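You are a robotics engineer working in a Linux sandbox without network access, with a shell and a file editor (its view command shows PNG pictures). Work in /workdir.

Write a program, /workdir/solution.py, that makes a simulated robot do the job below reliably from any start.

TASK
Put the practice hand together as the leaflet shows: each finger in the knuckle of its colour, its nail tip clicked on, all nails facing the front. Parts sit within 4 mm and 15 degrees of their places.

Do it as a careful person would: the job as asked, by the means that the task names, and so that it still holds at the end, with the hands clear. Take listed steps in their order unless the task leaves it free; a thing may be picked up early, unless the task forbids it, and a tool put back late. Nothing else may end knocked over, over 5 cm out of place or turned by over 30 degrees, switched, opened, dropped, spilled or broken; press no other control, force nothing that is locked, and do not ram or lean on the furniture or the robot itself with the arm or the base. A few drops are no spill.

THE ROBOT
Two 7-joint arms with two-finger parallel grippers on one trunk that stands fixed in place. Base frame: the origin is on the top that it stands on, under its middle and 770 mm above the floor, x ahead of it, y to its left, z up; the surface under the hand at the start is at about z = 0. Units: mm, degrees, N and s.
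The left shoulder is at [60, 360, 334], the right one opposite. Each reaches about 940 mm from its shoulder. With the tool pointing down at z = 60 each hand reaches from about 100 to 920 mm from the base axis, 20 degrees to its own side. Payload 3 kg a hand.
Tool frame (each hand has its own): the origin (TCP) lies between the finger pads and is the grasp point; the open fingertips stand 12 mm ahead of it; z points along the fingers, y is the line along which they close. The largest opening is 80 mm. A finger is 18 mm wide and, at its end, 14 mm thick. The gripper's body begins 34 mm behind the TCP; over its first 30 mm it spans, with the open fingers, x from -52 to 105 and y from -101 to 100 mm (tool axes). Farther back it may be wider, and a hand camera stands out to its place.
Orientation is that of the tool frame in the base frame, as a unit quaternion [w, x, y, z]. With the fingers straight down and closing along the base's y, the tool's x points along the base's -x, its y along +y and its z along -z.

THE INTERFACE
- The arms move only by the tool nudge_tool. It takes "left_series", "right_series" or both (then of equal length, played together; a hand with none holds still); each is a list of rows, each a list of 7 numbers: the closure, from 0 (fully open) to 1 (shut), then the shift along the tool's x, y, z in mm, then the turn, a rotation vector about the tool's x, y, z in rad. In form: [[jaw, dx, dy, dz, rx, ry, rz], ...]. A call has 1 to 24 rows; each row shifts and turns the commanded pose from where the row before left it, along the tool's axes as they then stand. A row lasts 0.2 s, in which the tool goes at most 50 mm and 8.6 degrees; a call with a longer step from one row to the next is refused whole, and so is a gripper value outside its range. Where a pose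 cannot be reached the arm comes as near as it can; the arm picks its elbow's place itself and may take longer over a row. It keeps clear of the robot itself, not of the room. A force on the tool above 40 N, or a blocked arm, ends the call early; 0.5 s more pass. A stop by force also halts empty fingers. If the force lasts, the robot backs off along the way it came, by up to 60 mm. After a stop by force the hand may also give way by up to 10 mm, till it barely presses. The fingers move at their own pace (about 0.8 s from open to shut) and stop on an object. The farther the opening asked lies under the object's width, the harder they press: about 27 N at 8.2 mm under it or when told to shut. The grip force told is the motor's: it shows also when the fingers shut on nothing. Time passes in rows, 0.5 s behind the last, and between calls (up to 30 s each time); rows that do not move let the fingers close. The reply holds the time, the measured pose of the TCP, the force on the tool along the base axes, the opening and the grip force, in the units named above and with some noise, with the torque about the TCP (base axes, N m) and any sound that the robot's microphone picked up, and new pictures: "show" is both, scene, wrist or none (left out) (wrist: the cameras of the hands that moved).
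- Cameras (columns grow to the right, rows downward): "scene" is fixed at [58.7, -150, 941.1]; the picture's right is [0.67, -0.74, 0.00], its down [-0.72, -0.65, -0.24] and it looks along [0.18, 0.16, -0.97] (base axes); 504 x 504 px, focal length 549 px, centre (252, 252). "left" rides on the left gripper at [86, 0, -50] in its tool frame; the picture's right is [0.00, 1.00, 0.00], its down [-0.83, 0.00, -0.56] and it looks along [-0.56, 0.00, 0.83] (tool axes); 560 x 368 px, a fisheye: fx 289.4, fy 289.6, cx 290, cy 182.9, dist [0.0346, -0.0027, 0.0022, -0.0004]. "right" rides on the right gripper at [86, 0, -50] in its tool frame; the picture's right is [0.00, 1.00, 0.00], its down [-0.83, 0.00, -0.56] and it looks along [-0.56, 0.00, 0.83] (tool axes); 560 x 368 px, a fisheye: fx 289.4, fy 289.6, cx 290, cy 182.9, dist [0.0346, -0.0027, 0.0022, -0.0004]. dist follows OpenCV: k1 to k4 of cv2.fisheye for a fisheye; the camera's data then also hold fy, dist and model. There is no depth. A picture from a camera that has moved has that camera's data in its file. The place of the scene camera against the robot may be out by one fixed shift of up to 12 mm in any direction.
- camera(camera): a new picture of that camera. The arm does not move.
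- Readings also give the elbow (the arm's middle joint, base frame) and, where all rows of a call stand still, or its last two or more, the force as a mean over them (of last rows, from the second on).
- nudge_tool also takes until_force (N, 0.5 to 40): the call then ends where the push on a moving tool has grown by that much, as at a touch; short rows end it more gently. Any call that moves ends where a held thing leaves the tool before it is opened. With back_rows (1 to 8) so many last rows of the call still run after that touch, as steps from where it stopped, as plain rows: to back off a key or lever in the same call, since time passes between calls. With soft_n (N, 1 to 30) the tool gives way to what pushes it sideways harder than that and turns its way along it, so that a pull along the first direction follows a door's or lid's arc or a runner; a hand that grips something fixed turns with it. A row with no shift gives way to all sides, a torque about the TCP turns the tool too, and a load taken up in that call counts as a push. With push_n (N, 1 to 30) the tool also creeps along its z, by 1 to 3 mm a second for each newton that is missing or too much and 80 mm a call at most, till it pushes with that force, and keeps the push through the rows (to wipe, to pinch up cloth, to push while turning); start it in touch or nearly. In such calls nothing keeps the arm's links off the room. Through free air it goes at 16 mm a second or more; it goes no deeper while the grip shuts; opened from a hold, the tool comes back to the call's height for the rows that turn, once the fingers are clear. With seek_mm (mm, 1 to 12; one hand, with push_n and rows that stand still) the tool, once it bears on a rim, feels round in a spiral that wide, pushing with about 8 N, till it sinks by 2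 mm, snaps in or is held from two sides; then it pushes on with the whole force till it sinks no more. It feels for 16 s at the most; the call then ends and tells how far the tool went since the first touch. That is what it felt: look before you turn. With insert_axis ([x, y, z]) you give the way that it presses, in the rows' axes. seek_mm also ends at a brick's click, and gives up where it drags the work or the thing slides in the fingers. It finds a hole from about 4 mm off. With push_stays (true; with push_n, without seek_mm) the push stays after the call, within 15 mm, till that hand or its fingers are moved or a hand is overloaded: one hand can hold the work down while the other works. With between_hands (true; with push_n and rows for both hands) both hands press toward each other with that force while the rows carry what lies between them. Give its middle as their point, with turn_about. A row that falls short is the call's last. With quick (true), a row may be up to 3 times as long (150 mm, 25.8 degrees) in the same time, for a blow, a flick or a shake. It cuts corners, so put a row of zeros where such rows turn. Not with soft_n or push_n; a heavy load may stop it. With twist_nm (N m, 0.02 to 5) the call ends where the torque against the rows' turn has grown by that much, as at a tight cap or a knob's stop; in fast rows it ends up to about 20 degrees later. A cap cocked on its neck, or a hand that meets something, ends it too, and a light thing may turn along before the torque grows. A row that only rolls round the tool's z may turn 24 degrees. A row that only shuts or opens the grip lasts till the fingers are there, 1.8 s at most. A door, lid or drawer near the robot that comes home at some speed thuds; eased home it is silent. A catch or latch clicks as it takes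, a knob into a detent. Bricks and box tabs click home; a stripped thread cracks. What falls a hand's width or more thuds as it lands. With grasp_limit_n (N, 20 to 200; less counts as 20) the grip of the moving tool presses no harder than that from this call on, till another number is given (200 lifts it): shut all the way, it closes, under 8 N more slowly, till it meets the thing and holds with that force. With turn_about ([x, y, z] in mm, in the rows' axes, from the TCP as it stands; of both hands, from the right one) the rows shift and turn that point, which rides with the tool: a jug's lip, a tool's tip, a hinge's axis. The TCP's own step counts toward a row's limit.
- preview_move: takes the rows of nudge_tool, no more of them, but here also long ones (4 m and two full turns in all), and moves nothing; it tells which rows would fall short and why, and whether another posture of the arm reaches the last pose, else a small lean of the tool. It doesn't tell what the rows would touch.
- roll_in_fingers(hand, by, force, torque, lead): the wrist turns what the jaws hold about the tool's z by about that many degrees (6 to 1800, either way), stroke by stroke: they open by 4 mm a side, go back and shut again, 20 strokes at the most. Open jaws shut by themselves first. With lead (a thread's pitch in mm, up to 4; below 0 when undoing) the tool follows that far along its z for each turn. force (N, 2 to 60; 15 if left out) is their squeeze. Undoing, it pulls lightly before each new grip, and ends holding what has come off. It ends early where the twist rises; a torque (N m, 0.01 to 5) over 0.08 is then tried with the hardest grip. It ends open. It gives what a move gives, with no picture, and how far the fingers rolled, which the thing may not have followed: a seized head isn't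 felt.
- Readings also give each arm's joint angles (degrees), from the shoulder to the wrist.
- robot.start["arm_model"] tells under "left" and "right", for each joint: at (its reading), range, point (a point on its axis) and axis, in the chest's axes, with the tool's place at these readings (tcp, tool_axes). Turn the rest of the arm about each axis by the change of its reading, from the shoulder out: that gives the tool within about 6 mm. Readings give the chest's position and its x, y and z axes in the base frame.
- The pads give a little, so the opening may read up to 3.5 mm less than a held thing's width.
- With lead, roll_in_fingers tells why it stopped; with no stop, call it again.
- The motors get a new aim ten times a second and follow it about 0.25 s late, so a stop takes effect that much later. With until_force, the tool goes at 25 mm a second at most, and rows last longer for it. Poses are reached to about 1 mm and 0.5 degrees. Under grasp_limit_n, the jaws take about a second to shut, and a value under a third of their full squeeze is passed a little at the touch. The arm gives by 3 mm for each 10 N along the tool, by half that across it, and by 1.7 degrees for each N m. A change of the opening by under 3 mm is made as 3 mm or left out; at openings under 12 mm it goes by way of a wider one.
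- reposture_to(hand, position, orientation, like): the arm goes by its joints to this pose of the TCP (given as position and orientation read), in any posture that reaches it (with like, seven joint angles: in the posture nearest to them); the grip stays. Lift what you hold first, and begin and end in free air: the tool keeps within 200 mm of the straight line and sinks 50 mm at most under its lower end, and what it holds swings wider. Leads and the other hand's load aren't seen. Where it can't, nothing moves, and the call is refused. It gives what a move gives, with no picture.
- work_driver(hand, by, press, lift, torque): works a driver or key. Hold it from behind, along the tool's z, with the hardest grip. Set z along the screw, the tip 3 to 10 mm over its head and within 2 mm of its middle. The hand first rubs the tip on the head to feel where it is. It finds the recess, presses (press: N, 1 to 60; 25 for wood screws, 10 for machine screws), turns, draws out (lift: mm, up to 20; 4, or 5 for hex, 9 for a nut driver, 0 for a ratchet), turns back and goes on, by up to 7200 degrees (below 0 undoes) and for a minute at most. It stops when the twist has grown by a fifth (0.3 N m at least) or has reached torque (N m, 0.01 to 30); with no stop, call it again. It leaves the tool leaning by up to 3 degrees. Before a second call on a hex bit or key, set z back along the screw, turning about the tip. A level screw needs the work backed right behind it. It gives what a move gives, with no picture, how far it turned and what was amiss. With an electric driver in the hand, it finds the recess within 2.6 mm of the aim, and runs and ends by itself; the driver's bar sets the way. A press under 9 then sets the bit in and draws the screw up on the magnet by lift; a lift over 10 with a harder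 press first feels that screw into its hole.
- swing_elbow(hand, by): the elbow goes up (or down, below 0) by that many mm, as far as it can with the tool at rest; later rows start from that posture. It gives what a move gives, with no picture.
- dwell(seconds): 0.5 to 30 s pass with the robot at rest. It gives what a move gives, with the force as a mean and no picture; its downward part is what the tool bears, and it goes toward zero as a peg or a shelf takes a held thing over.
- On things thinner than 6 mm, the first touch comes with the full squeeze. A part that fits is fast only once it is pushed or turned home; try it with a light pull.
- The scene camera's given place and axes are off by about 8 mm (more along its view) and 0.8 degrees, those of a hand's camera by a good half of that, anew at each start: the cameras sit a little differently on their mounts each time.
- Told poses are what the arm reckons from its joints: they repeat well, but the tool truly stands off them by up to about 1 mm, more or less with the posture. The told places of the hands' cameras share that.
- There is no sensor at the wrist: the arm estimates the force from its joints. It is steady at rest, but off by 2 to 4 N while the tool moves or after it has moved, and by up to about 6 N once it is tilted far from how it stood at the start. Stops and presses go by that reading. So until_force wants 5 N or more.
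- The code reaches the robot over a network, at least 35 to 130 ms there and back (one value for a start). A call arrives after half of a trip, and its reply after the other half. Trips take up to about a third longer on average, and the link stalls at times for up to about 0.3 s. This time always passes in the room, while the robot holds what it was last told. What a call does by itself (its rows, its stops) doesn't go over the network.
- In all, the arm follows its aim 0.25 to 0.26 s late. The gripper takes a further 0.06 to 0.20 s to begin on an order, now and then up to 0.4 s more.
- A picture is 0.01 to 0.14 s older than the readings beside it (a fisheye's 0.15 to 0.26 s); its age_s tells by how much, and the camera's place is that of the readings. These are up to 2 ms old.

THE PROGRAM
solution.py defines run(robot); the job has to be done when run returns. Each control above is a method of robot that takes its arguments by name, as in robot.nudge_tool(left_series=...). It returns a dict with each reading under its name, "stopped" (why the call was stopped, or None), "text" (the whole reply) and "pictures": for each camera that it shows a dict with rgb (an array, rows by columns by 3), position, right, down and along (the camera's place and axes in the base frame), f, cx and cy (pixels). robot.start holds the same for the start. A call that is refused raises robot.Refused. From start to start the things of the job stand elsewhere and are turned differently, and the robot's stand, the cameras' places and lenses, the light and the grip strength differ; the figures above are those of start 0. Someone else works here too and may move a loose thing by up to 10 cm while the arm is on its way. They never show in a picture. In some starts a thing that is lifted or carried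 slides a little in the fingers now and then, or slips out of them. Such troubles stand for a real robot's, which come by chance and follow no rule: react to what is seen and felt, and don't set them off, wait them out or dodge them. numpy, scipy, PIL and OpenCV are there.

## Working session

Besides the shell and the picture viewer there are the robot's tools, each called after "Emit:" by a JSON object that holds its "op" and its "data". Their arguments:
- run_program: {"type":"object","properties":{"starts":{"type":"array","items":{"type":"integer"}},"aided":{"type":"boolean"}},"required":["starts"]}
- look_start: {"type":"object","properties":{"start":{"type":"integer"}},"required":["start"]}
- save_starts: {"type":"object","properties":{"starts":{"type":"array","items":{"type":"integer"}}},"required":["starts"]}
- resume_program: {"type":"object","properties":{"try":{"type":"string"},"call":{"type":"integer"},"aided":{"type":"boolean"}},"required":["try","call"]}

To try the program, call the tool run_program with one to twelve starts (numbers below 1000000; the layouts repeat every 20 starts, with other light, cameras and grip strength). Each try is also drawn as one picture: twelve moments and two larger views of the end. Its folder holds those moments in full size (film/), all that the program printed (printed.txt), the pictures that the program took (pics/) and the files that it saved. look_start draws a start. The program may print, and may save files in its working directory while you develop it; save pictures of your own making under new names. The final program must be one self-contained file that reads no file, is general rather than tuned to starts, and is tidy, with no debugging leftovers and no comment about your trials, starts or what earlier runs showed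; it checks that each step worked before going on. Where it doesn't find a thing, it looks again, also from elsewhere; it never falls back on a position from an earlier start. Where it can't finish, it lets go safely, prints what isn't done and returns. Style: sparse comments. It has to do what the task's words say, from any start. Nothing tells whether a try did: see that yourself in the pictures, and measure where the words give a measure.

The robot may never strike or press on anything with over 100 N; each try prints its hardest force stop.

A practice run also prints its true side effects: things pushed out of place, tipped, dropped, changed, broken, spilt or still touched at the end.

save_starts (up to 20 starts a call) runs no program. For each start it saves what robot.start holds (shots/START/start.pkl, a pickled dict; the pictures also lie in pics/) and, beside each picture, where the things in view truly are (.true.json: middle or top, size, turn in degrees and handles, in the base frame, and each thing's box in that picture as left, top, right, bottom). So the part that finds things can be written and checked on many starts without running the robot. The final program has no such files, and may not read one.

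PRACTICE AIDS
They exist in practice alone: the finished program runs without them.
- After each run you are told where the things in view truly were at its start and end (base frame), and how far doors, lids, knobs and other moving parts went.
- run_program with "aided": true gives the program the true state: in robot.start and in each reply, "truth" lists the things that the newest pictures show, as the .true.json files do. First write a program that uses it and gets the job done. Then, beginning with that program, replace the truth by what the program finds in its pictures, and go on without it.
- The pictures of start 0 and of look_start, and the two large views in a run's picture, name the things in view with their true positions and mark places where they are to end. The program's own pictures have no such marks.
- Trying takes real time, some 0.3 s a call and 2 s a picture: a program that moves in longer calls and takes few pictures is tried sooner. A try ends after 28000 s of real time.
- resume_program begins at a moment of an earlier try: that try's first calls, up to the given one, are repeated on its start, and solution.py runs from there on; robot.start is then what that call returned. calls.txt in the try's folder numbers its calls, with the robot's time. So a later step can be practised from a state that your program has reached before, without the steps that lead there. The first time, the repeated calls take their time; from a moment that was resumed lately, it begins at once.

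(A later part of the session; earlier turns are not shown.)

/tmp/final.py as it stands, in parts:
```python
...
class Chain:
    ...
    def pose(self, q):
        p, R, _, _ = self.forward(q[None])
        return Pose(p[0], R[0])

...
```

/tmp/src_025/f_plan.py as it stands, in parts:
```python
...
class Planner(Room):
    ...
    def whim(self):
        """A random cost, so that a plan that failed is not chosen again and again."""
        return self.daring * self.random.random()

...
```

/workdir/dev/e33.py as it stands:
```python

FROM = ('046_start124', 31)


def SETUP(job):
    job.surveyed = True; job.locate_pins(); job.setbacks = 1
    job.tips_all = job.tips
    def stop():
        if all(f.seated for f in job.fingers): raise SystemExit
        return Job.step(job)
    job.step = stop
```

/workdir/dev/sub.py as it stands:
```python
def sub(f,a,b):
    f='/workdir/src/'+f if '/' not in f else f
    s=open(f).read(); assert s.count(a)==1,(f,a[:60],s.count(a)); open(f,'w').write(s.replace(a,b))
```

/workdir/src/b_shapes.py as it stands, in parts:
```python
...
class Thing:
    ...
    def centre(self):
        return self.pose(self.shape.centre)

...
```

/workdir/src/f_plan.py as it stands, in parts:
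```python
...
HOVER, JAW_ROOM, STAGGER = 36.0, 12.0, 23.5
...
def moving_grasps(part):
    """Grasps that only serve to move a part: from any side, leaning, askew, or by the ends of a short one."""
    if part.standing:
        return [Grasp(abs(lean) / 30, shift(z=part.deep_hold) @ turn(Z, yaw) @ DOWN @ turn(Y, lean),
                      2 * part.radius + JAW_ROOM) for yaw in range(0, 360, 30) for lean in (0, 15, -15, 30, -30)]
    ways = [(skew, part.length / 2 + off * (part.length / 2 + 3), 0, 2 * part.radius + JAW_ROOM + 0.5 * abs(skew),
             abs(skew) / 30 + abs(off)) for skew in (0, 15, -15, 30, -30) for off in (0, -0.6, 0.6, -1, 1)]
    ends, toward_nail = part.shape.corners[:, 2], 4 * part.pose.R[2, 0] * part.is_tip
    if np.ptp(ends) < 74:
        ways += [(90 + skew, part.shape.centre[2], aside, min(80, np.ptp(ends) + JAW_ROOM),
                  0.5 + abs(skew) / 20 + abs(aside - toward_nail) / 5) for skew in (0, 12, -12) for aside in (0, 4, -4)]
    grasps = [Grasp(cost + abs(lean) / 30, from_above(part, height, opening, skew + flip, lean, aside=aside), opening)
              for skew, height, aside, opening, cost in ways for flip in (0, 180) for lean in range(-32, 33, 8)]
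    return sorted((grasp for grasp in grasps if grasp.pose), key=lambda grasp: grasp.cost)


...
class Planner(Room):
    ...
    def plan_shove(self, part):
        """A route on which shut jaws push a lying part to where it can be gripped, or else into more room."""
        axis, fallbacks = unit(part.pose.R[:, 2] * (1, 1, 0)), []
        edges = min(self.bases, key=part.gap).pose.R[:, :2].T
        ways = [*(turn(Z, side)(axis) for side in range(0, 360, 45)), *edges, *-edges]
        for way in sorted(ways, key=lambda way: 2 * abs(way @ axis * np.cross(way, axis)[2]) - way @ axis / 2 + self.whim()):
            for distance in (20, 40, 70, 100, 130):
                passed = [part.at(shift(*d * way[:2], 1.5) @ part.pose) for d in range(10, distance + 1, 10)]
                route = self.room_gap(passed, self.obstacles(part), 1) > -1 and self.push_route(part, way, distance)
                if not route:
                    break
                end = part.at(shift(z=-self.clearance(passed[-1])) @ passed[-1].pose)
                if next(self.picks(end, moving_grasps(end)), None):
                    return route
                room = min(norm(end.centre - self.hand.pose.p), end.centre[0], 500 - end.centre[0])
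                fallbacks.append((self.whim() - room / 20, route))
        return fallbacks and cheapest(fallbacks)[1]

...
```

View /workdir/runs/047_start124/film.png

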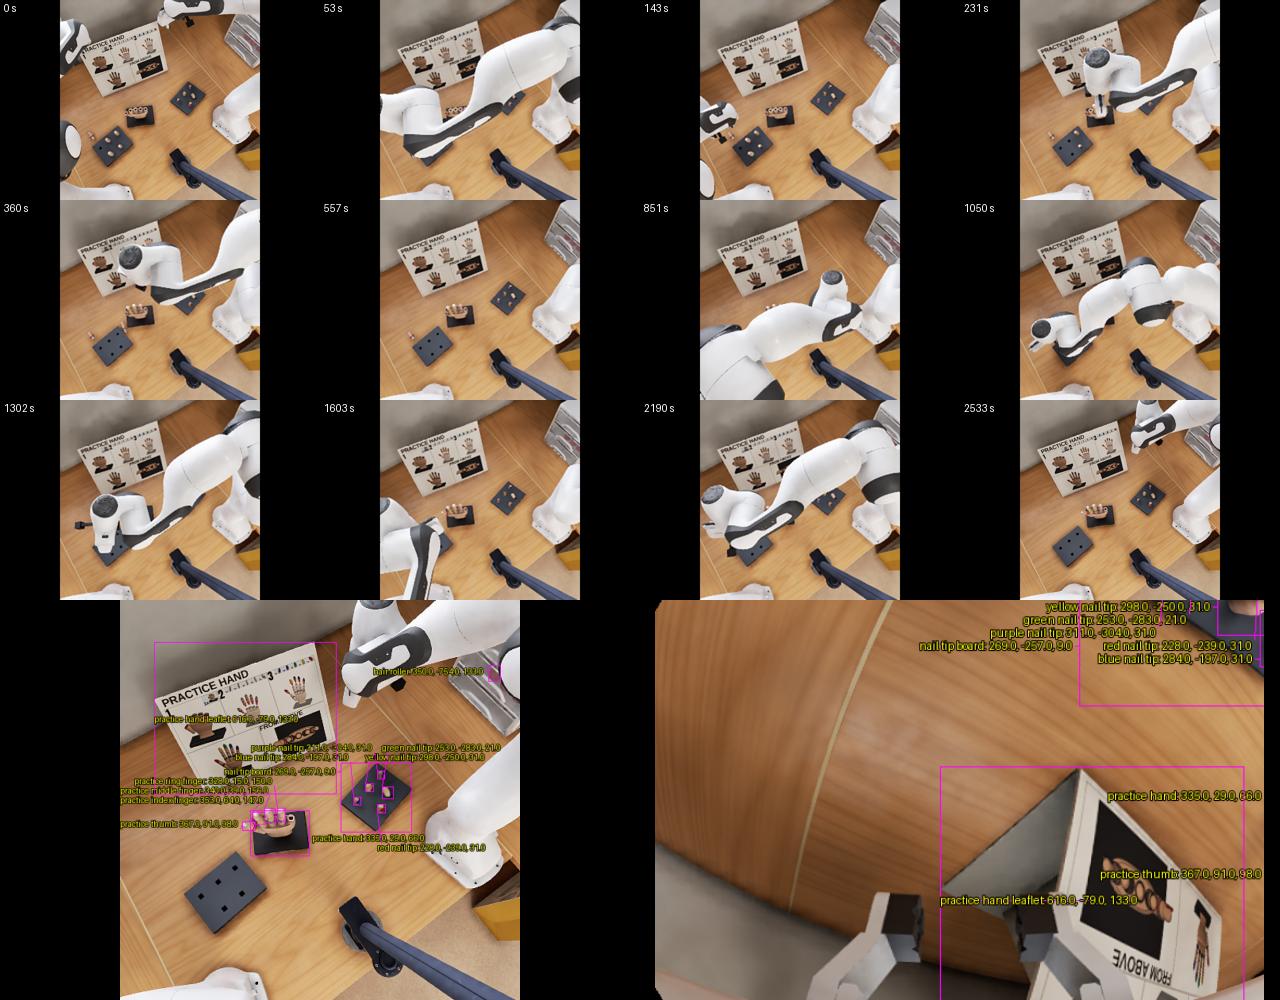

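```bash
cd /workdir; cat dev/dbg.py | head -150; cat dev/build.sh; cat src/d_arm.py
```

```text
import pickle, time, traceback
np.set_printoptions(suppress=True, precision=2, linewidth=220)
FROM = None
_LOG = open('log.txt', 'w'); _SHOTS = []; _T0 = time.time(); _STATE = {'calls': 0, 'clock': 0, 'truth': {}, 'job': None}


def _overlay(v, things, centre, half=60, zoom=3):
    c = np.round(v.project(centre)).astype(int)
    M = np.array([[zoom, 0, -zoom * (c[0] - half)], [0, zoom, -zoom * (c[1] - half)]], float)
    im = cv2.warpAffine(np.ascontiguousarray(v.rgb[..., ::-1]), M, (2 * half * zoom,) * 2, flags=cv2.INTER_CUBIC)
    for t in things:
        o = v.outline(t, [x for x in _STATE['job'].things() if x.name != t.name])
        for u in o.pixels if o else []:
            x, y = np.round(M @ np.r_[u, 1]).astype(int)
            if 0 <= x < im.shape[1] and 0 <= y < im.shape[0]: im[y, x] = (255, 255, 0)
    return im[::-1, ::-1].copy()


def _pv(v): return dict(rgb=v.rgb, cells=v.cells, pose=(v.pose.p, v.pose.R), side=[a.side for a in _STATE['job'].arms if a.camera is v.camera][0],
                        carried=[(t.name, t.pose.p, t.pose.R, getattr(t, 'opening', None)) for t in v.carried], opening=v.opening)


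def _world():
    j = _STATE['job']
    return dict(things={t.name: (t.pose.p, t.pose.R) for t in (*j.bases, j.leaflet, *j.parts) if t.pose is not None},
                seated=[p.name for p in j.parts if p.seated],
                arms=[dict(cam=(a.camera.pose.p, a.camera.pose.R), q=a.q, pose=(a.pose.p, a.pose.R), aim=(a.aim.p, a.aim.R), jaw=a.jaw, wood=list(a.camera.wood), opening=a.opening, load=a.load and a.load.name,
                           hold=a.hold and (a.hold.p, a.hold.R)) for a in j.arms])


def dbg(tag, *args):
    out = []
    thing = next((a for a in args if isinstance(a, Thing)), None)
    views = next((a for a in args if isinstance(a, list) and a and isinstance(a[0], View)), None)
    for a in args:
        if isinstance(a, Thing): out.append(a.name)
        elif isinstance(a, (float, np.floating)): out.append('%.2f' % a)
        elif a is views or isinstance(a, Room): pass
        else: out.append(str(a)[:200])
    n = ''
    if views or tag == 'trouble':
        n = '#%d' % len(_SHOTS)
        _SHOTS.append(dict(tag=tag, name=thing and thing.name, views=[_pv(v) for v in views or []], world=_world()))
        if thing:
            c = thing.pose((0, 0, 125)) if thing is _STATE['job'].hand else thing.centre
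            cv2.imwrite('s%03d_%s.jpg' % (len(_SHOTS) - 1, tag), _overlay(views[-1], [thing], c, 90 if thing is _STATE['job'].hand else 75, 2 if thing is _STATE['job'].hand else 3))
    if tag == 'trouble':
        import sys
        out.append(str(sys.exc_info()[1]) + ' @ ' + ' '.join('%s:%d' % (f.name, f.lineno) for f in traceback.extract_tb(sys.exc_info()[2])))
        _STATE['troubles'] = _STATE.get('troubles', 0) + 1
    if tag == 'survey':
        j = _STATE['job']
        out += ['\n     %s %s z%.2f yaw%.0f' % (t.name, t.centre.round(1), t.pose.R[2, 2], np.degrees(np.arctan2(t.pose.R[1, 0], t.pose.R[0, 0]))) for t in j.things()]
    print('c%d t%.0f r%.0f %s%s' % (_STATE['calls'], _STATE['clock'], time.time() - _T0, tag, n), *out, file=_LOG, flush=True)
    if tag == 'trouble' and _STATE['troubles'] >= _STATE.get('strict', 5): raise SystemExit


class _Spy:
    def __init__(s, robot):
        s._r = robot; s.start = robot.start; s.Refused = robot.Refused

    def __getattr__(s, k):
        f = getattr(s._r, k)

        def call(**kw):
            o = f(**kw); _STATE['calls'] += 1; _STATE['clock'] = o.get('clock', _STATE['clock'])
            if o.get('stopped') and 'as much as was asked' not in o['stopped'] or 'heard' in o['text'] or 'out of reach' in o['text']:
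                dbg('  !' + k, o['stopped'], [l for l in o['text'].split('\n') if 'heard' in l or 'reach' in l])
            return o
        return call


_view_init = View.__init__
def _vi(self, picture, arm):
    _view_init(self, picture, arm); self.opening = arm.opening
View.__init__ = _vi


def run(robot):
    job = _STATE['job'] = RESUME(robot, *FROM) if FROM else Job(_Spy(robot))
    try:
        SETUP(job)
        job.work()
    except SystemExit:
        print('too many troubles')
    except Exception:
        print(traceback.format_exc()[-900:])
    finally:
        dbg('end')
        pickle.dump(dict(shots=_SHOTS, world=_world(), start={k: v for k, v in job.arms[0].robot.start.items() if k != 'truth'}), open('data.pkl', 'wb'))


def SETUP(job):
    pass


def RESUME(robot, name, shot):
    """Dev only: a job in the state of a shot of an earlier run."""
    import glob
    D = pickle.load(open(glob.glob('/workdir/runs/%s*' % name)[0] + '/data.pkl', 'rb'))
    now = robot.start
    spy = _Spy(robot); spy.start = D['start']
    job = _STATE['job'] = Job(spy)
    W = D['shots'][shot]['world']
    things = {t.name: t for t in (*job.bases, job.leaflet, *job.parts)}
    for n, t in things.items():
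        t.pose = Pose(*W['things'][n]) if n in W['things'] else None
        if t in job.parts: t.seated = n in W['seated']
    for a, w in zip(job.arms, W['arms']):
        a.camera.pose = Pose(*w['cam']); a.read(now); a.aim = Pose(*w['aim']) if 'aim' in w and norm(w['pose'][0] - a.pose.p) < 0.3 else a.pose
        a.camera.wood = list(w.get('wood', []))
        a.load = w['load'] and things[w['load']]; a.hold = w['hold'] and Pose(*w['hold'])
        a.jaw = w.get('jaw', 1 if a.load else 1 - a.opening / 80)
    return job
#!/bin/sh
cd /workdir; cat src/*.py "$@" > solution.py

# Arms: kinematics and moves.

DOWN = turn(Y, 180)
JOINT_MARGIN = np.radians([8, 6, 8, 5, 10, 8, 10])
LINK_RADII = np.array([98, 98, 98, 66, 66, 66, 66, 64, 64, 64, 64, 62, 55, 50, 56, 58, 55, 55, 62.0])
TRUNK_LINKS, FOREARM = 6, 12


class Trouble(Exception):
    """A step did not go as planned."""


class Chain:
    """The joints of one arm. Postures come in rows, many at a time."""

    def __init__(self, start, side):
        model = start["arm_model"][side]
        chest = Pose(start["chest position"], np.array(start["chest axes"]).T)
        self.zero, self.limits = np.radians(model["at"]), np.radians(model["range"])
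        self.points, self.axes = chest(model["point"]), unit(model["axis"]) @ chest.R.T
        self.tool = chest @ Pose(model["tcp"], Rotation.from_matrix(np.array(model["tool_axes"]).T).as_matrix())
        self.shoulder = self.points[1]

    def forward(self, q):
        R, t = np.tile(np.eye(3), (len(q), 1, 1)), np.zeros((len(q), 3))
        points, axes = [], []
        for i in range(7):
            points.append(R @ self.points[i] + t)
            axes.append(R @ self.axes[i])
            R = R @ turns(self.axes[i], q[:, i] - self.zero[i])
            t = points[-1] - R @ self.points[i]
        return R @ self.tool.p + t, R @ self.tool.R, np.stack(points, 1), np.stack(axes, 1)

    def pose(self, q):
        p, R, _, _ = self.forward(q[None])
        return Pose(p[0], R[0])

    def converge(self, pose, q, rounds, elbow=None):
        """Damped least squares from the postures q; tells which of them arrive."""
        q = q.copy()
        for _ in range(rounds):
            p, R, points, axes = self.forward(q)
            error = np.c_[(pose.p - p) / 300, Rotation.from_matrix(pose.R @ R.transpose(0, 2, 1)).as_rotvec()]
            J = np.concatenate([np.cross(axes, p[:, None] - points) / 300, axes], axis=2)
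            arrived = np.linalg.norm(error, axis=1) < 2e-3
            if elbow is not None:
                pull = np.cross(axes, points[:, 3:4] - points) * (np.arange(7) < 3)[:, None]
                J, error = np.concatenate([J, pull / 2000], axis=2), np.c_[error, (elbow - points[:, 3]) / 2000]
            elif arrived.all():
                break
            step = np.linalg.solve(J @ J.transpose(0, 2, 1) + 2e-4 * np.eye(7), J @ error[..., None])[..., 0]
            q += step / np.maximum(1, np.abs(step).max(1, keepdims=True) / 0.4)
            q[:, :6] = np.clip(q[:, :6], self.limits[:6, 0], self.limits[:6, 1])
        return q, arrived

    def slack(self, q):
        return (np.minimum(q - self.limits[:, 0], self.limits[:, 1] - q) - JOINT_MARGIN).min(-1)

    def postures(self, pose):
        """Postures that reach the pose, each with a measure of its awkwardness, best first."""
        reach = pose((0, 0, -207)) - self.shoulder
        side = unit(np.cross(Z, reach))
        up = unit(np.cross(reach, side))
        swing, twist = np.radians(list(itertools.product((0, -20, 20, -40, 40, -60, 60), (0, -100, 100)))).T
        elbow = self.shoulder + 0.4 * reach + 300 * (np.outer(np.cos(swing), up) + np.outer(np.sin(swing), side))
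        q = np.tile([np.arctan2(reach[1], reach[0]) * self.axes[0, 2], -0.3, 0, 2.1, 0, 1.1, 0], (len(swing), 1))
        q[:, 4] = twist
        q, arrived = self.converge(pose, self.converge(pose, q, 22, elbow)[0], 8)
        middle = self.limits[6].mean()
        q[:, 6] = (q[:, 6] - middle + np.pi) % (2 * np.pi) - np.pi + middle
        cost = np.abs(swing) + 0.3 * np.abs(q[:, 2]) + 0.3 * np.abs(q[:, 4]) + 4 * np.maximum(0, 0.2 - self.slack(q))
        found = []
        for i in np.argsort(cost):
            if arrived[i] and self.slack(q[i]) > 0 and all(np.abs(q[i] - other).max() > 0.1 for _, other in found):
                found.append((cost[i], q[i]))
        return found

    def follow(self, q, poses):
        """The postures that straight moves through the poses lead to, or None."""
        path, least = [], min(0, self.slack(q)) - 0.02
        for pose in poses:
            q, arrived = self.converge(pose, q.reshape(1, 7), 8)
            if not arrived[0] or self.slack(q[0]) < least:
                return None
            path.append(q[0])
        return path

    def spheres(self, q):
        """The middles of spheres, with LINK_RADII, that cover the links."""
        p, R, points, axes = (a[0] for a in self.forward(q[None]))
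        shoulder, upper, elbow, wrist = points[1:5]
        along = axes[4] * np.sign(axes[4] @ (wrist - elbow))
        inward = axes[5] * -np.sign(shoulder[1])
        return np.array(
            [shoulder - h * Z for h in (294, 244, 199, 110)]
            + [shoulder + s * axes[1] for s in (-58, 58)]
            + [shoulder + f * (upper - shoulder) for f in (0.4, 0.75)]
            + [elbow + s * axes[3] for s in (-55, 55)]
            + [wrist - d * along + s * inward for d, s in ((370, 0), (270, 0), (180, 45), (90, 75), (0, 75), (0, 0))]
            + [p - d * R[:, 2] for d in (240, 190, 140)])


def backed(pose, distance, way=-Z):
    return pose @ Pose(distance * way)


def between(a, b, step=25.0, degrees=8.0):
    """Poses along the straight move from a to b, ending with b."""
    d = a.step_to(b)
    n = int(np.ceil(max(1e-6, norm(d[:3]) / step, np.degrees(norm(d[3:])) / degrees)))
    return [a.nudged(d * k / n) for k in range(1, n + 1)]


class Arm:
    def __init__(self, robot, side):
        self.robot, self.side = robot, side
        self.chain = Chain(robot.start, side)
        self.load = self.hold = None
        self.read(robot.start)
        self.aim, self.jaw = self.pose, 1 - self.opening / 80
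        self.camera = Camera(robot.start["pictures"][side], self.pose)

    def read(self, reply):
        w, x, y, z = reply[self.side + "_orientation"]
        self.pose = Pose(reply[self.side + "_position"], Rotation.from_quat([x, y, z, w]).as_matrix())
        self.q = np.radians(reply[self.side + "_joint angles"])
        self.opening = reply[self.side + "_opening"]
        self._force = np.array(reply[self.side + "_force"])
        self.stopped, self.text = reply["stopped"], reply["text"]
        if self.load and (self.opening < self.load.radius or "left the tool" in str(self.stopped)):
            lost, self.load, self.aim = self.load, None, self.pose
            lost.pose = None
            raise Trouble(f"the {lost.name} slipped out")

    @property
    def overhang(self):
        return self.hold(self.load.shape.corners)[:, 2].max() if self.load else 0

    def gripper(self, pose=None, opening=None):
        return Thing("gripper", gripper_shape(round(self.opening if opening is None else opening)), pose or self.pose)

    def tools(self, pose):
        """The gripper and its load, at a pose."""
        return [self.gripper(pose)] + ([self.load.at(pose @ self.hold)] if self.load else [])

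    def play(self, rows, **options):
        rows = [[float(np.clip(self.jaw, 0, 1)), *map(float, row)] for row in rows]
        try:
            self.read(self.robot.nudge_tool(**{self.side + "_series": rows}, **options))
        except self.robot.Refused as refusal:
            raise Trouble(f"the {self.side} arm cannot move so: {refusal}")

    def line(self, goal, step=45.0, settle=1, **options):
        """Moves straight to the goal; tells whether it got there without a stop."""
        poses = [self.aim] + between(self.aim, goal, step) + [goal] * settle
        for i in range(0, len(poses) - 1, 24):
            leg = poses[i:i + 25]
            self.play([a.step_to(b) for a, b in zip(leg, leg[1:])], **options)
            if "lies on the row's line" in self.text:
                way = unit(goal.p - leg[0].p)
                self.aim = Pose(leg[0].p + way * (way @ (self.pose.p - leg[0].p)), goal.R)
                return False
            if self.stopped or "out of reach" in self.text:
                self.aim = self.pose
                return False
            self.aim = leg[-1]
        return True

    def go(self, goal, step=45.0, **options):
        if self.line(goal, step, **options):
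            if norm(self.pose.p - goal.p) < 6:
                return
            self.aim = self.pose
        raise Trouble(f"the {self.side} arm was stopped: {self.stopped or 'out of reach'}")

    def line_up(self, goal, distances, point=np.zeros(3), way=-Z):
        """Nears the goal from one way, taking out the sideways miss of a point of the tool. Returns the aim."""
        aim = goal
        for distance in distances:
            self.go(backed(aim, distance, way), 5, settle=0, until_force=15)
            miss = point - (goal.inv @ self.pose)(point)
            aim = aim @ Pose((miss - way * (way @ miss)) / 2)
            dbg('  step', self.pose.step_to(goal) * (1, 1, 1, 57, 57, 57), miss[:2])
        return aim

    def seek(self, axis):
        """Feels for the hole with a peg that bears on its rim."""
        self.play(np.zeros((2, 6)), push_n=9, seek_mm=2.5, insert_axis=axis.tolist())
        self.aim = self.pose

    def swing(self, q, goal):
        """Moves by the joints, in halves where the whole is refused; tells whether it ends in the posture q."""
        x, y, z, w = Rotation.from_matrix(goal.R).as_quat().tolist()
        dbg('  swing', np.degrees(q).round(), np.degrees(q - self.q).round())
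        try:
            self.read(self.robot.reposture_to(hand=self.side, position=goal.p.tolist(), orientation=[w, x, y, z],
                                              like=np.degrees(q).tolist()))
        except self.robot.Refused as refusal:
            dbg('  !refused', np.degrees(q).round(), np.degrees(q - self.q).round())
            if np.abs(q - self.q).max() < 0.25:
                raise Trouble(f"the {self.side} arm cannot move so: {refusal}")
            half = (self.q + q) / 2
            return self.swing(half, self.chain.pose(half)) and self.swing(q, goal)
        self.aim = self.pose if self.stopped else goal
        if self.stopped:
            raise Trouble(f"the {self.side} arm was stopped: {self.stopped}")
        dbg('  swung' if np.abs(q - self.q).max() < 0.35 else '  !wild', np.degrees(self.q - q).round())
        return np.abs(q - self.q).max() < 0.5

    def jaws(self, opening):
        self.jaw = 1 - opening / 80
        self.play(np.zeros((2, 6)))

    def look(self):
        self.play(np.zeros((1, 6)))
        if norm(self.pose.p - self.aim.p) > 1.5:
            self.aim = self.pose
        return View(self.robot.camera(camera=self.side)["pictures"][self.side], self)
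```

```bash
cd /workdir; cat > solution.py <<'EOF'
import cv2, numpy as np
def run(robot):
    r = robot.camera(camera='left')
    cv2.imwrite('held.png', cv2.resize(np.ascontiguousarray(r['pictures']['left']['rgb'][::-1, ::-1, ::-1]), None, fx=2, fy=2))
    print(r['left_opening'], r['left_finger_force'], r['left_position'], r['left_orientation'])
    for k in range(6):
        r = robot.dwell(seconds=2)
        print(r['clock'], r['left_opening'], r['stopped'])
    r = robot.camera(camera='left')
    cv2.imwrite('held2.png', cv2.resize(np.ascontiguousarray(r['pictures']['left']['rgb'][::-1, ::-1, ::-1]), None, fx=2, fy=2))
EOF
```

```text
(no output)
```

Emit:
{"op": "resume_program", "data": {"try": "047_start124", "call": 317}}

```text
start 124: the program crashed; ended at 521 s after 1 calls; force stops 0; side effects: wj little is still touched; picture: runs/048_start124/film.png
truly, at the start (base frame, mm): practice hand middle [335.0, 29.0, 66.0], turned -117.0 degrees; practice thumb middle [392.0, 302.0, 10.0], turned -83.0 degrees; practice index finger middle [317.0, 182.0, 40.0], turned -103.0 degrees; practice middle finger middle [243.0, 256.0, 45.0], turned -75.0 degrees; practice ring finger middle [311.0, 236.0, 42.0], turned -58.0 degrees; practice little finger middle [250.0, 200.0, 34.0], turned -93.0 degrees; red nail tip middle [228.0, -239.0, 31.0], turned -91.0 degrees; yellow nail tip middle [298.0, -250.0, 31.0], turned -66.0 degrees; green nail tip middle [253.0, -283.0, 21.0], turned -106.0 degrees; blue nail tip middle [284.0, -197.0, 31.0], turned -84.0 degrees; purple nail tip middle [311.0, -304.0, 31.0], turned -62.0 degrees; practice hand leaflet middle [616.0, -79.0, 133.0], turned -100.0 degrees; nail tip board middle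 [269.0, -257.0, 9.0], turned -76.0 degrees
truly, at the end (base frame, mm): practice hand middle [335.0, 29.0, 66.0], turned -117.0 degrees; practice thumb middle [392.0, 302.0, 10.0], turned -83.0 degrees; practice index finger middle [353.0, 64.0, 147.0], turned -117.0 degrees; practice middle finger middle [340.0, 39.0, 156.0], turned -118.0 degrees; practice ring finger middle [328.0, 15.0, 150.0], turned -118.0 degrees; practice little finger middle [333.0, 146.0, 232.0], turned 84.0 degrees; red nail tip middle [228.0, -239.0, 31.0], turned -91.0 degrees; yellow nail tip middle [298.0, -250.0, 31.0], turned -66.0 degrees; green nail tip middle [253.0, -283.0, 21.0], turned -106.0 degrees; blue nail tip middle [284.0, -197.0, 31.0], turned -84.0 degrees; purple nail tip middle [311.0, -304.0, 31.0], turned -62.0 degrees; finger block middle [281.0, 233.0, 10.0], turned -83.0 degrees; practice hand leaflet middle [616.0, -79.0, 133.0], turned -100.0 degrees
Traceback (most recent call last):
  File "solution.py", line 5, in run
    print(r['left_opening'], r['left_finger_force'], r['left_position'], r['left_orientation'])
          ~^^^^^^^^^^^^^^^^
KeyError: 'left_opening'
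```

```bash
cd /workdir; sh dev/build.sh dev/dbg.py; ls runs/048_start124
```

```text
calls.txt
film
film.png
held.png
pics
printed.txt
solution.py
```

View /workdir/runs/048_start124/held.png

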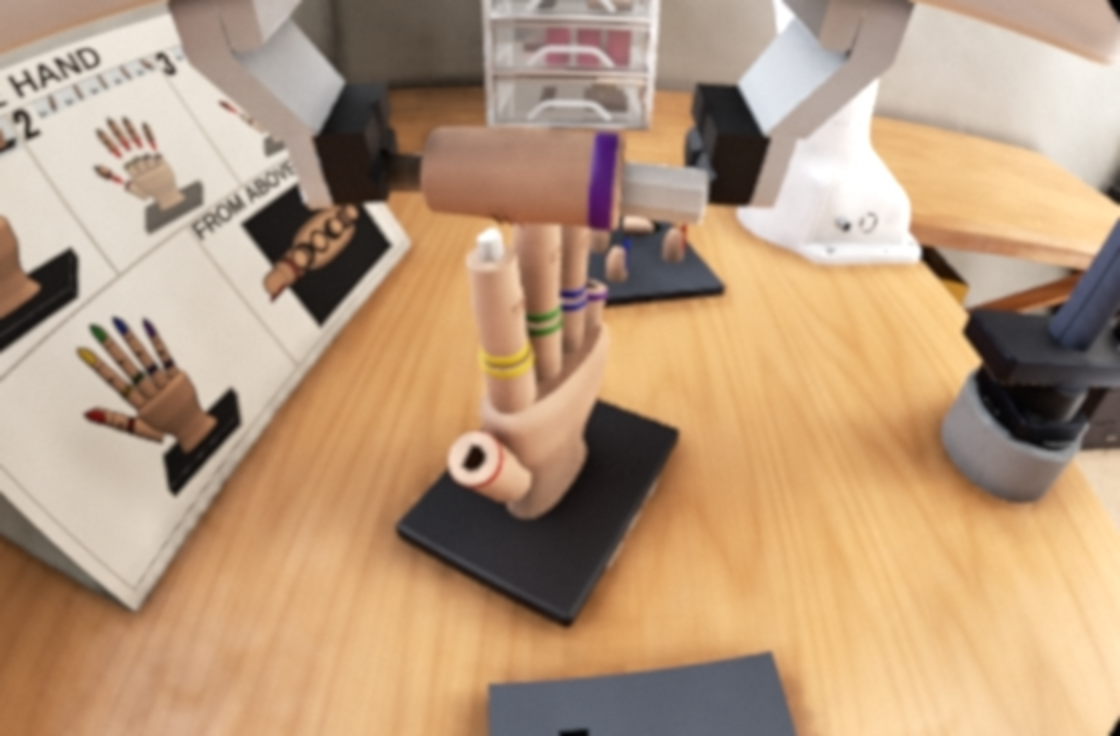

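```bash
cd /workdir/dev; cat > /tmp/p.py <<'EOF'
from sub import sub
sub('f_plan.py', '''    ends, toward_nail = part.shape.corners[:, 2], 4 * part.pose.R[2, 0] * part.is_tip
    if np.ptp(ends) < 74:
        ways += [(90 + skew, part.shape.centre[2], aside, min(80, np.ptp(ends) + JAW_ROOM),
                  0.5 + abs(skew) / 20 + abs(aside - toward_nail) / 5) for skew in (0, 12, -12) for aside in (0, 4, -4)]
''', '''    span, toward_nail = np.ptp(part.shape.corners[:, 2]), 4 * part.pose.R[2, 0] * part.is_tip
    for skew, aside in itertools.product((0, 10, -10), (0, 4, -4)):
        off_pads = abs(aside - toward_nail) + span / 2 * abs(np.radians(skew))
        if span < 74 and off_pads < 5.5 + 2 * part.is_tip:
            ways.append((90 + skew, part.shape.centre[2], aside, min(80, span + JAW_ROOM), 0.5 + off_pads / 5))
''')
sub('f_plan.py', '''        for way in sorted(ways, key=lambda way: 2 * abs(way @ axis * np.cross(way, axis)[2]) - way @ axis / 2 + self.whim()):
''', '''        ways.sort(key=lambda way: 2 * abs(way @ axis * np.cross(way, axis)[2]) - way @ axis / 2 + self.whim())
        for way in ways:
''')
EOF
PYTHONPATH=. python3 /tmp/p.py; cd ..; sh dev/build.sh dev/dbg.py dev/e33.py
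```

```text
(no output)
```

Emit:
{"op": "resume_program", "data": {"try": "046_start124", "call": 297}}

```text
start 124: the program ran to its end; ended at 1281 s after 398 calls; force stops 0; side effects: none; picture: runs/049_start124/film.png
truly, at the start (base frame, mm): practice hand middle [335.0, 29.0, 66.0], turned -117.0 degrees; practice thumb middle [392.0, 302.0, 10.0], turned -83.0 degrees; practice index finger middle [317.0, 182.0, 40.0], turned -103.0 degrees; practice middle finger middle [243.0, 256.0, 45.0], turned -75.0 degrees; practice ring finger middle [311.0, 236.0, 42.0], turned -58.0 degrees; practice little finger middle [250.0, 200.0, 34.0], turned -93.0 degrees; red nail tip middle [228.0, -239.0, 31.0], turned -91.0 degrees; yellow nail tip middle [298.0, -250.0, 31.0], turned -66.0 degrees; green nail tip middle [253.0, -283.0, 21.0], turned -106.0 degrees; blue nail tip middle [284.0, -197.0, 31.0], turned -84.0 degrees; purple nail tip middle [311.0, -304.0, 31.0], turned -62.0 degrees; practice hand leaflet middle [616.0, -79.0, 133.0], turned -100.0 degrees; nail tip board middle [269.0, -257.0, 9.0], turned -76.0 degrees
truly, at the end (base frame, mm): practice hand middle [336.0, 29.0, 66.0], turned -118.0 degrees; practice thumb middle [368.0, 91.0, 98.0], turned -118.0 degrees; practice index finger middle [354.0, 64.0, 147.0], turned -117.0 degrees; practice middle finger middle [341.0, 39.0, 156.0], turned -119.0 degrees; practice ring finger middle [329.0, 15.0, 150.0], turned -118.0 degrees; practice little finger middle [317.0, -8.0, 133.0], turned -118.0 degrees; red nail tip middle [228.0, -239.0, 31.0], turned -91.0 degrees; yellow nail tip middle [298.0, -250.0, 31.0], turned -66.0 degrees; green nail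 tip middle [253.0, -283.0, 21.0], turned -106.0 degrees; blue nail tip middle [284.0, -197.0, 31.0], turned -84.0 degrees; purple nail tip middle [311.0, -304.0, 31.0], turned -62.0 degrees; finger block middle [280.0, 233.0, 10.0], turned -83.0 degrees; practice hand leaflet middle [616.0, -79.0, 133.0], turned -100.0 degrees
the right arm was stopped: stopped in row 8 (right hand): the force on the tool changed by as much as was asked; the commanded pose now lies on the row's line, as far along as the tool got
the little finger slipped out
too many troubles
```

```bash
cd /workdir; grep -v 'swing\|swung\|shares\|confirm\|  step' runs/049_start124/log.txt | cut -c1-190 | grep -v '^     ' | head -70
```

```text
c2 t487 r3   !nudge_tool ['right hand out of reach, approached as far as the arm can: row 5 (row 5: the arm is stretched; short by 23.0 mm and 0.0 degrees)']
c2 t487 r8 shove little finger right [287.5  133.76  15.47] [311.32 136.75  15.46] [ 0.03 -0.26 -0.97]
c9 t513 r19 trouble#0 the right arm was stopped: stopped in row 8 (right hand): the force on the tool changed by as much as was asked; the commanded pose now lies on the row's line, as far a
c42 t567 r58 bases ['nail tip board', 'practice hand', 'finger block']
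c42 t567 r59 either way [np.float32(22462.277), np.float32(-10696.408)]
c42 t567 r59 bases met 0.74
c82 t633 r106 calibrated 0.81 [array([-0.98,  1.9 , -4.11, -0.25,  0.13, -0.17]), array([ 1.09, -0.33, -2.42,  0.15, -0.3 ,  0.29])]
c82 t633 r112 parts 7 2 2
c108 t684 r147 parts 2 0 0
c108 t684 r147 survey#1 
c108 t684 r157 shove little finger left [318.94 136.06  15.63] [342.76 139.05  15.64] [ 0.03 -0.26 -0.97]
c131 t740 r187 parts 1 0 0
c131 t740 r217 fetch little finger right 3.96 False
c141 t792 r240 fit#2 little finger 0.73 [ -0.24   0.54  -0.81  -0.45   0.56 -37.25]
c145 t798 r243 grip -1.10 [ 0.23  0.09 -0.31] [-0.9  0.8  1.4]
c147 t802 r261 set down little finger [452.84 210.    16.52]
c167 t858 r298 parts 1 0 0
c167 t858 r319 fetch little finger right 6.84 False
c174 t893 r336 fit#3 little finger 0.66 [ 0.13  0.76 -0.95 -0.93 -0.12 -0.18]
c178 t899 r338 grip -1.10 [-0.47 -0.19 -0.1 ] [-0.1 -0.7 -0.8]
c182 t903 r343 load#4 little finger 0.59 [ 0.08  0.38  0.38  0.04  0.38 -1.09]
c182 t903 r349 handover little finger 4.86 [400.38  -1.67 277.32] [400.    21.92 291.92]
c183 t911 r353   !nudge_tool stopped in row 5 (right hand): the held thing left the tool; the commanded pose is now the measured one ['heard: thud']
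c183 t911 r353 trouble#5 the little finger slipped out @ assemble:1684 stop:2090 step:1700 hand_over:1790 take_over:1185 travel:1114 go:937 line:925 play:916 read:900
c216 t961 r389 bases ['nail tip board', 'practice hand', 'finger block']
c216 t961 r390 either way [np.float32(26971.137), np.float32(-10894.568)]
c216 t961 r390 bases met 0.74
c253 t1018 r432 calibrated 0.80 [array([-0.84,  1.86, -4.39, -0.21,  0.09, -0.23]), array([ 1.07, -0.31, -2.67,  0.15, -0.3 ,  0.34])]
c253 t1018 r438 parts 7 2 2
c276 t1063 r470 parts 2 0 0
c276 t1063 r470 survey#6 
c276 t1063 r495 fetch little finger left 7.15 False
c288 t1114 r519 fit#7 little finger 0.61 [-0.63 -1.    3.36 -1.97  0.86  2.59]
c292 t1121 r522 grip -0.80 [ 0.61  0.22 -0.33] [-0.5  0.5  0.7]
c296 t1125 r526 load#8 little finger 0.69 [-0.51  0.46  2.28  0.03  1.05 -1.86]
c296 t1125 r535 handover little finger 5.09 [399.54   6.16 333.52] [400.  -13.1 358.1]
c307 t1148 r555 fit#9 little finger 0.74 [ 0.84  0.82 -3.54  1.53  0.11 -3.7 ]
c311 t1155 r560 grip -0.80 [0.06 0.19 0.09] [ 1.  -1.3  0.6]
c315 t1158 r563 load#10 little finger 0.71 [ 1.19  0.26 -1.31  0.2   0.02  0.37]
c323 t1173 r578 load#11 little finger 0.78 [-0.04  0.08  0.2   0.01  0.04  1.41]
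c323 t1173 r578 base#12 practice hand 0.84 [-0.62  0.09 -0.    0.    0.   -0.05]
c323 t1173 r578 socket 0.96 False [ 0.25 -0.34 -0.    0.   -0.   -0.  ]
c326 t1178 r583 load#13 little finger 0.78 [ 0.01  0.01 -0.   -0.02  0.22  0.59]
c326 t1178 r583 base#14 practice hand 0.78 [ 0.04 -0.17 -0.    0.    0.   -0.01]
c326 t1178 r583 socket 0.86 False [ 0.21 -0.53 -0.    0.    0.    0.  ]
c329 t1181 r586 load#15 little finger 0.77 [ 0.11 -0.02 -0.12 -0.02  0.    0.3 ]
c329 t1181 r586 base#16 practice hand 0.76 [-0.01 -0.13 -0.    0.    0.    0.01]
c329 t1181 r587 socket 0.81 False [ 0.19 -0.43  0.   -0.    0.    0.  ]
c333 t1188 r592 down 0.73 [ 0.21  0.27  0.74 -0.   -0.2  -0.03] [-0.3 -1.2  0.1] True 0.00
c338 t1193 r596 seated#17 little finger
c339 t1194 r599 fetch thumb finger right 2.60 False
c347 t1212 r610 fit#18 thumb finger 0.76 [  0.45  -0.1   -0.25   0.05   0.57 157.61]
c351 t1219 r613 grip -1.20 [-0.29  0.38  0.09] [-0.5  0.4  1. ]
c355 t1223 r617 load#19 thumb finger 0.63 [-0.3   0.33  0.3  -0.06 -0.24  0.08]
c355 t1223 r618 handover thumb finger 1.64 [400.33  -4.48 272.01] [400.    17.32 287.32]
c366 t1238 r632 fit#20 thumb finger 0.60 [ 0.27  0.38  1.01 -0.83 -0.29  7.55]
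c370 t1244 r637 grip -1.20 [-0.54  0.44 -0.52] [-1.3 -1.  -2.4]
c374 t1247 r640 load#21 thumb finger 0.59 [ 0.26  0.2  -0.51  0.17 -1.69 -1.71]
c380 t1256 r650 load#22 thumb finger 0.60 [ 0.27  0.13 -0.44  0.05 -0.52 -2.41]
c380 t1256 r650 base#23 practice hand 0.62 [-0.68  0.02 -0.   -0.    0.   -0.36]
c380 t1256 r650 socket 0.78 False [ 0.15  0.04 -0.37  0.19 -0.    0.3 ]
c383 t1263 r656 load#24 thumb finger 0.60 [ 0.3  -0.08 -0.48  0.03 -0.33 -2.61]
c383 t1263 r656 base#25 practice hand 0.48 [ 1.5  -0.26 -0.   -0.   -0.   -0.44]
c383 t1263 r656 socket 0.72 True [ 0.52  0.28  0.   -0.    0.    0.  ]
c386 t1266 r659 load#26 thumb finger 0.61 [ 0.23 -0.04 -0.26  0.09 -0.34 -0.64]
c386 t1266 r659 base#27 practice hand 0.51 [ 2.1   0.8  -0.    0.   -0.    0.35]
c386 t1266 r659 socket 0.72 True [ 0.65  0.34  0.    0.    0.   -0.  ]
c390 t1270 r663 down 12.78 [-0.06  0.27 12.8   0.22 -0.01  0.01] [ 0.2 -0.7 -1.5] False 0.00
c392 t1276 r669   !nudge_tool stopped in row 2 (left hand): it sank and bears again, or is held from two sides; the commanded pose is now the measured one []
c392 t1276 r669 down -0.89 [ 1.2   0.22 -0.83  0.4  -0.05  0.06] [-0.2 -1.3 -2.1] True 0.00
```

```bash
cd /workdir; sh dev/build.sh dev/dbg.py; rm -rf dev/src_050; cp -r src dev/src_050
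```

```text
(no output)
```

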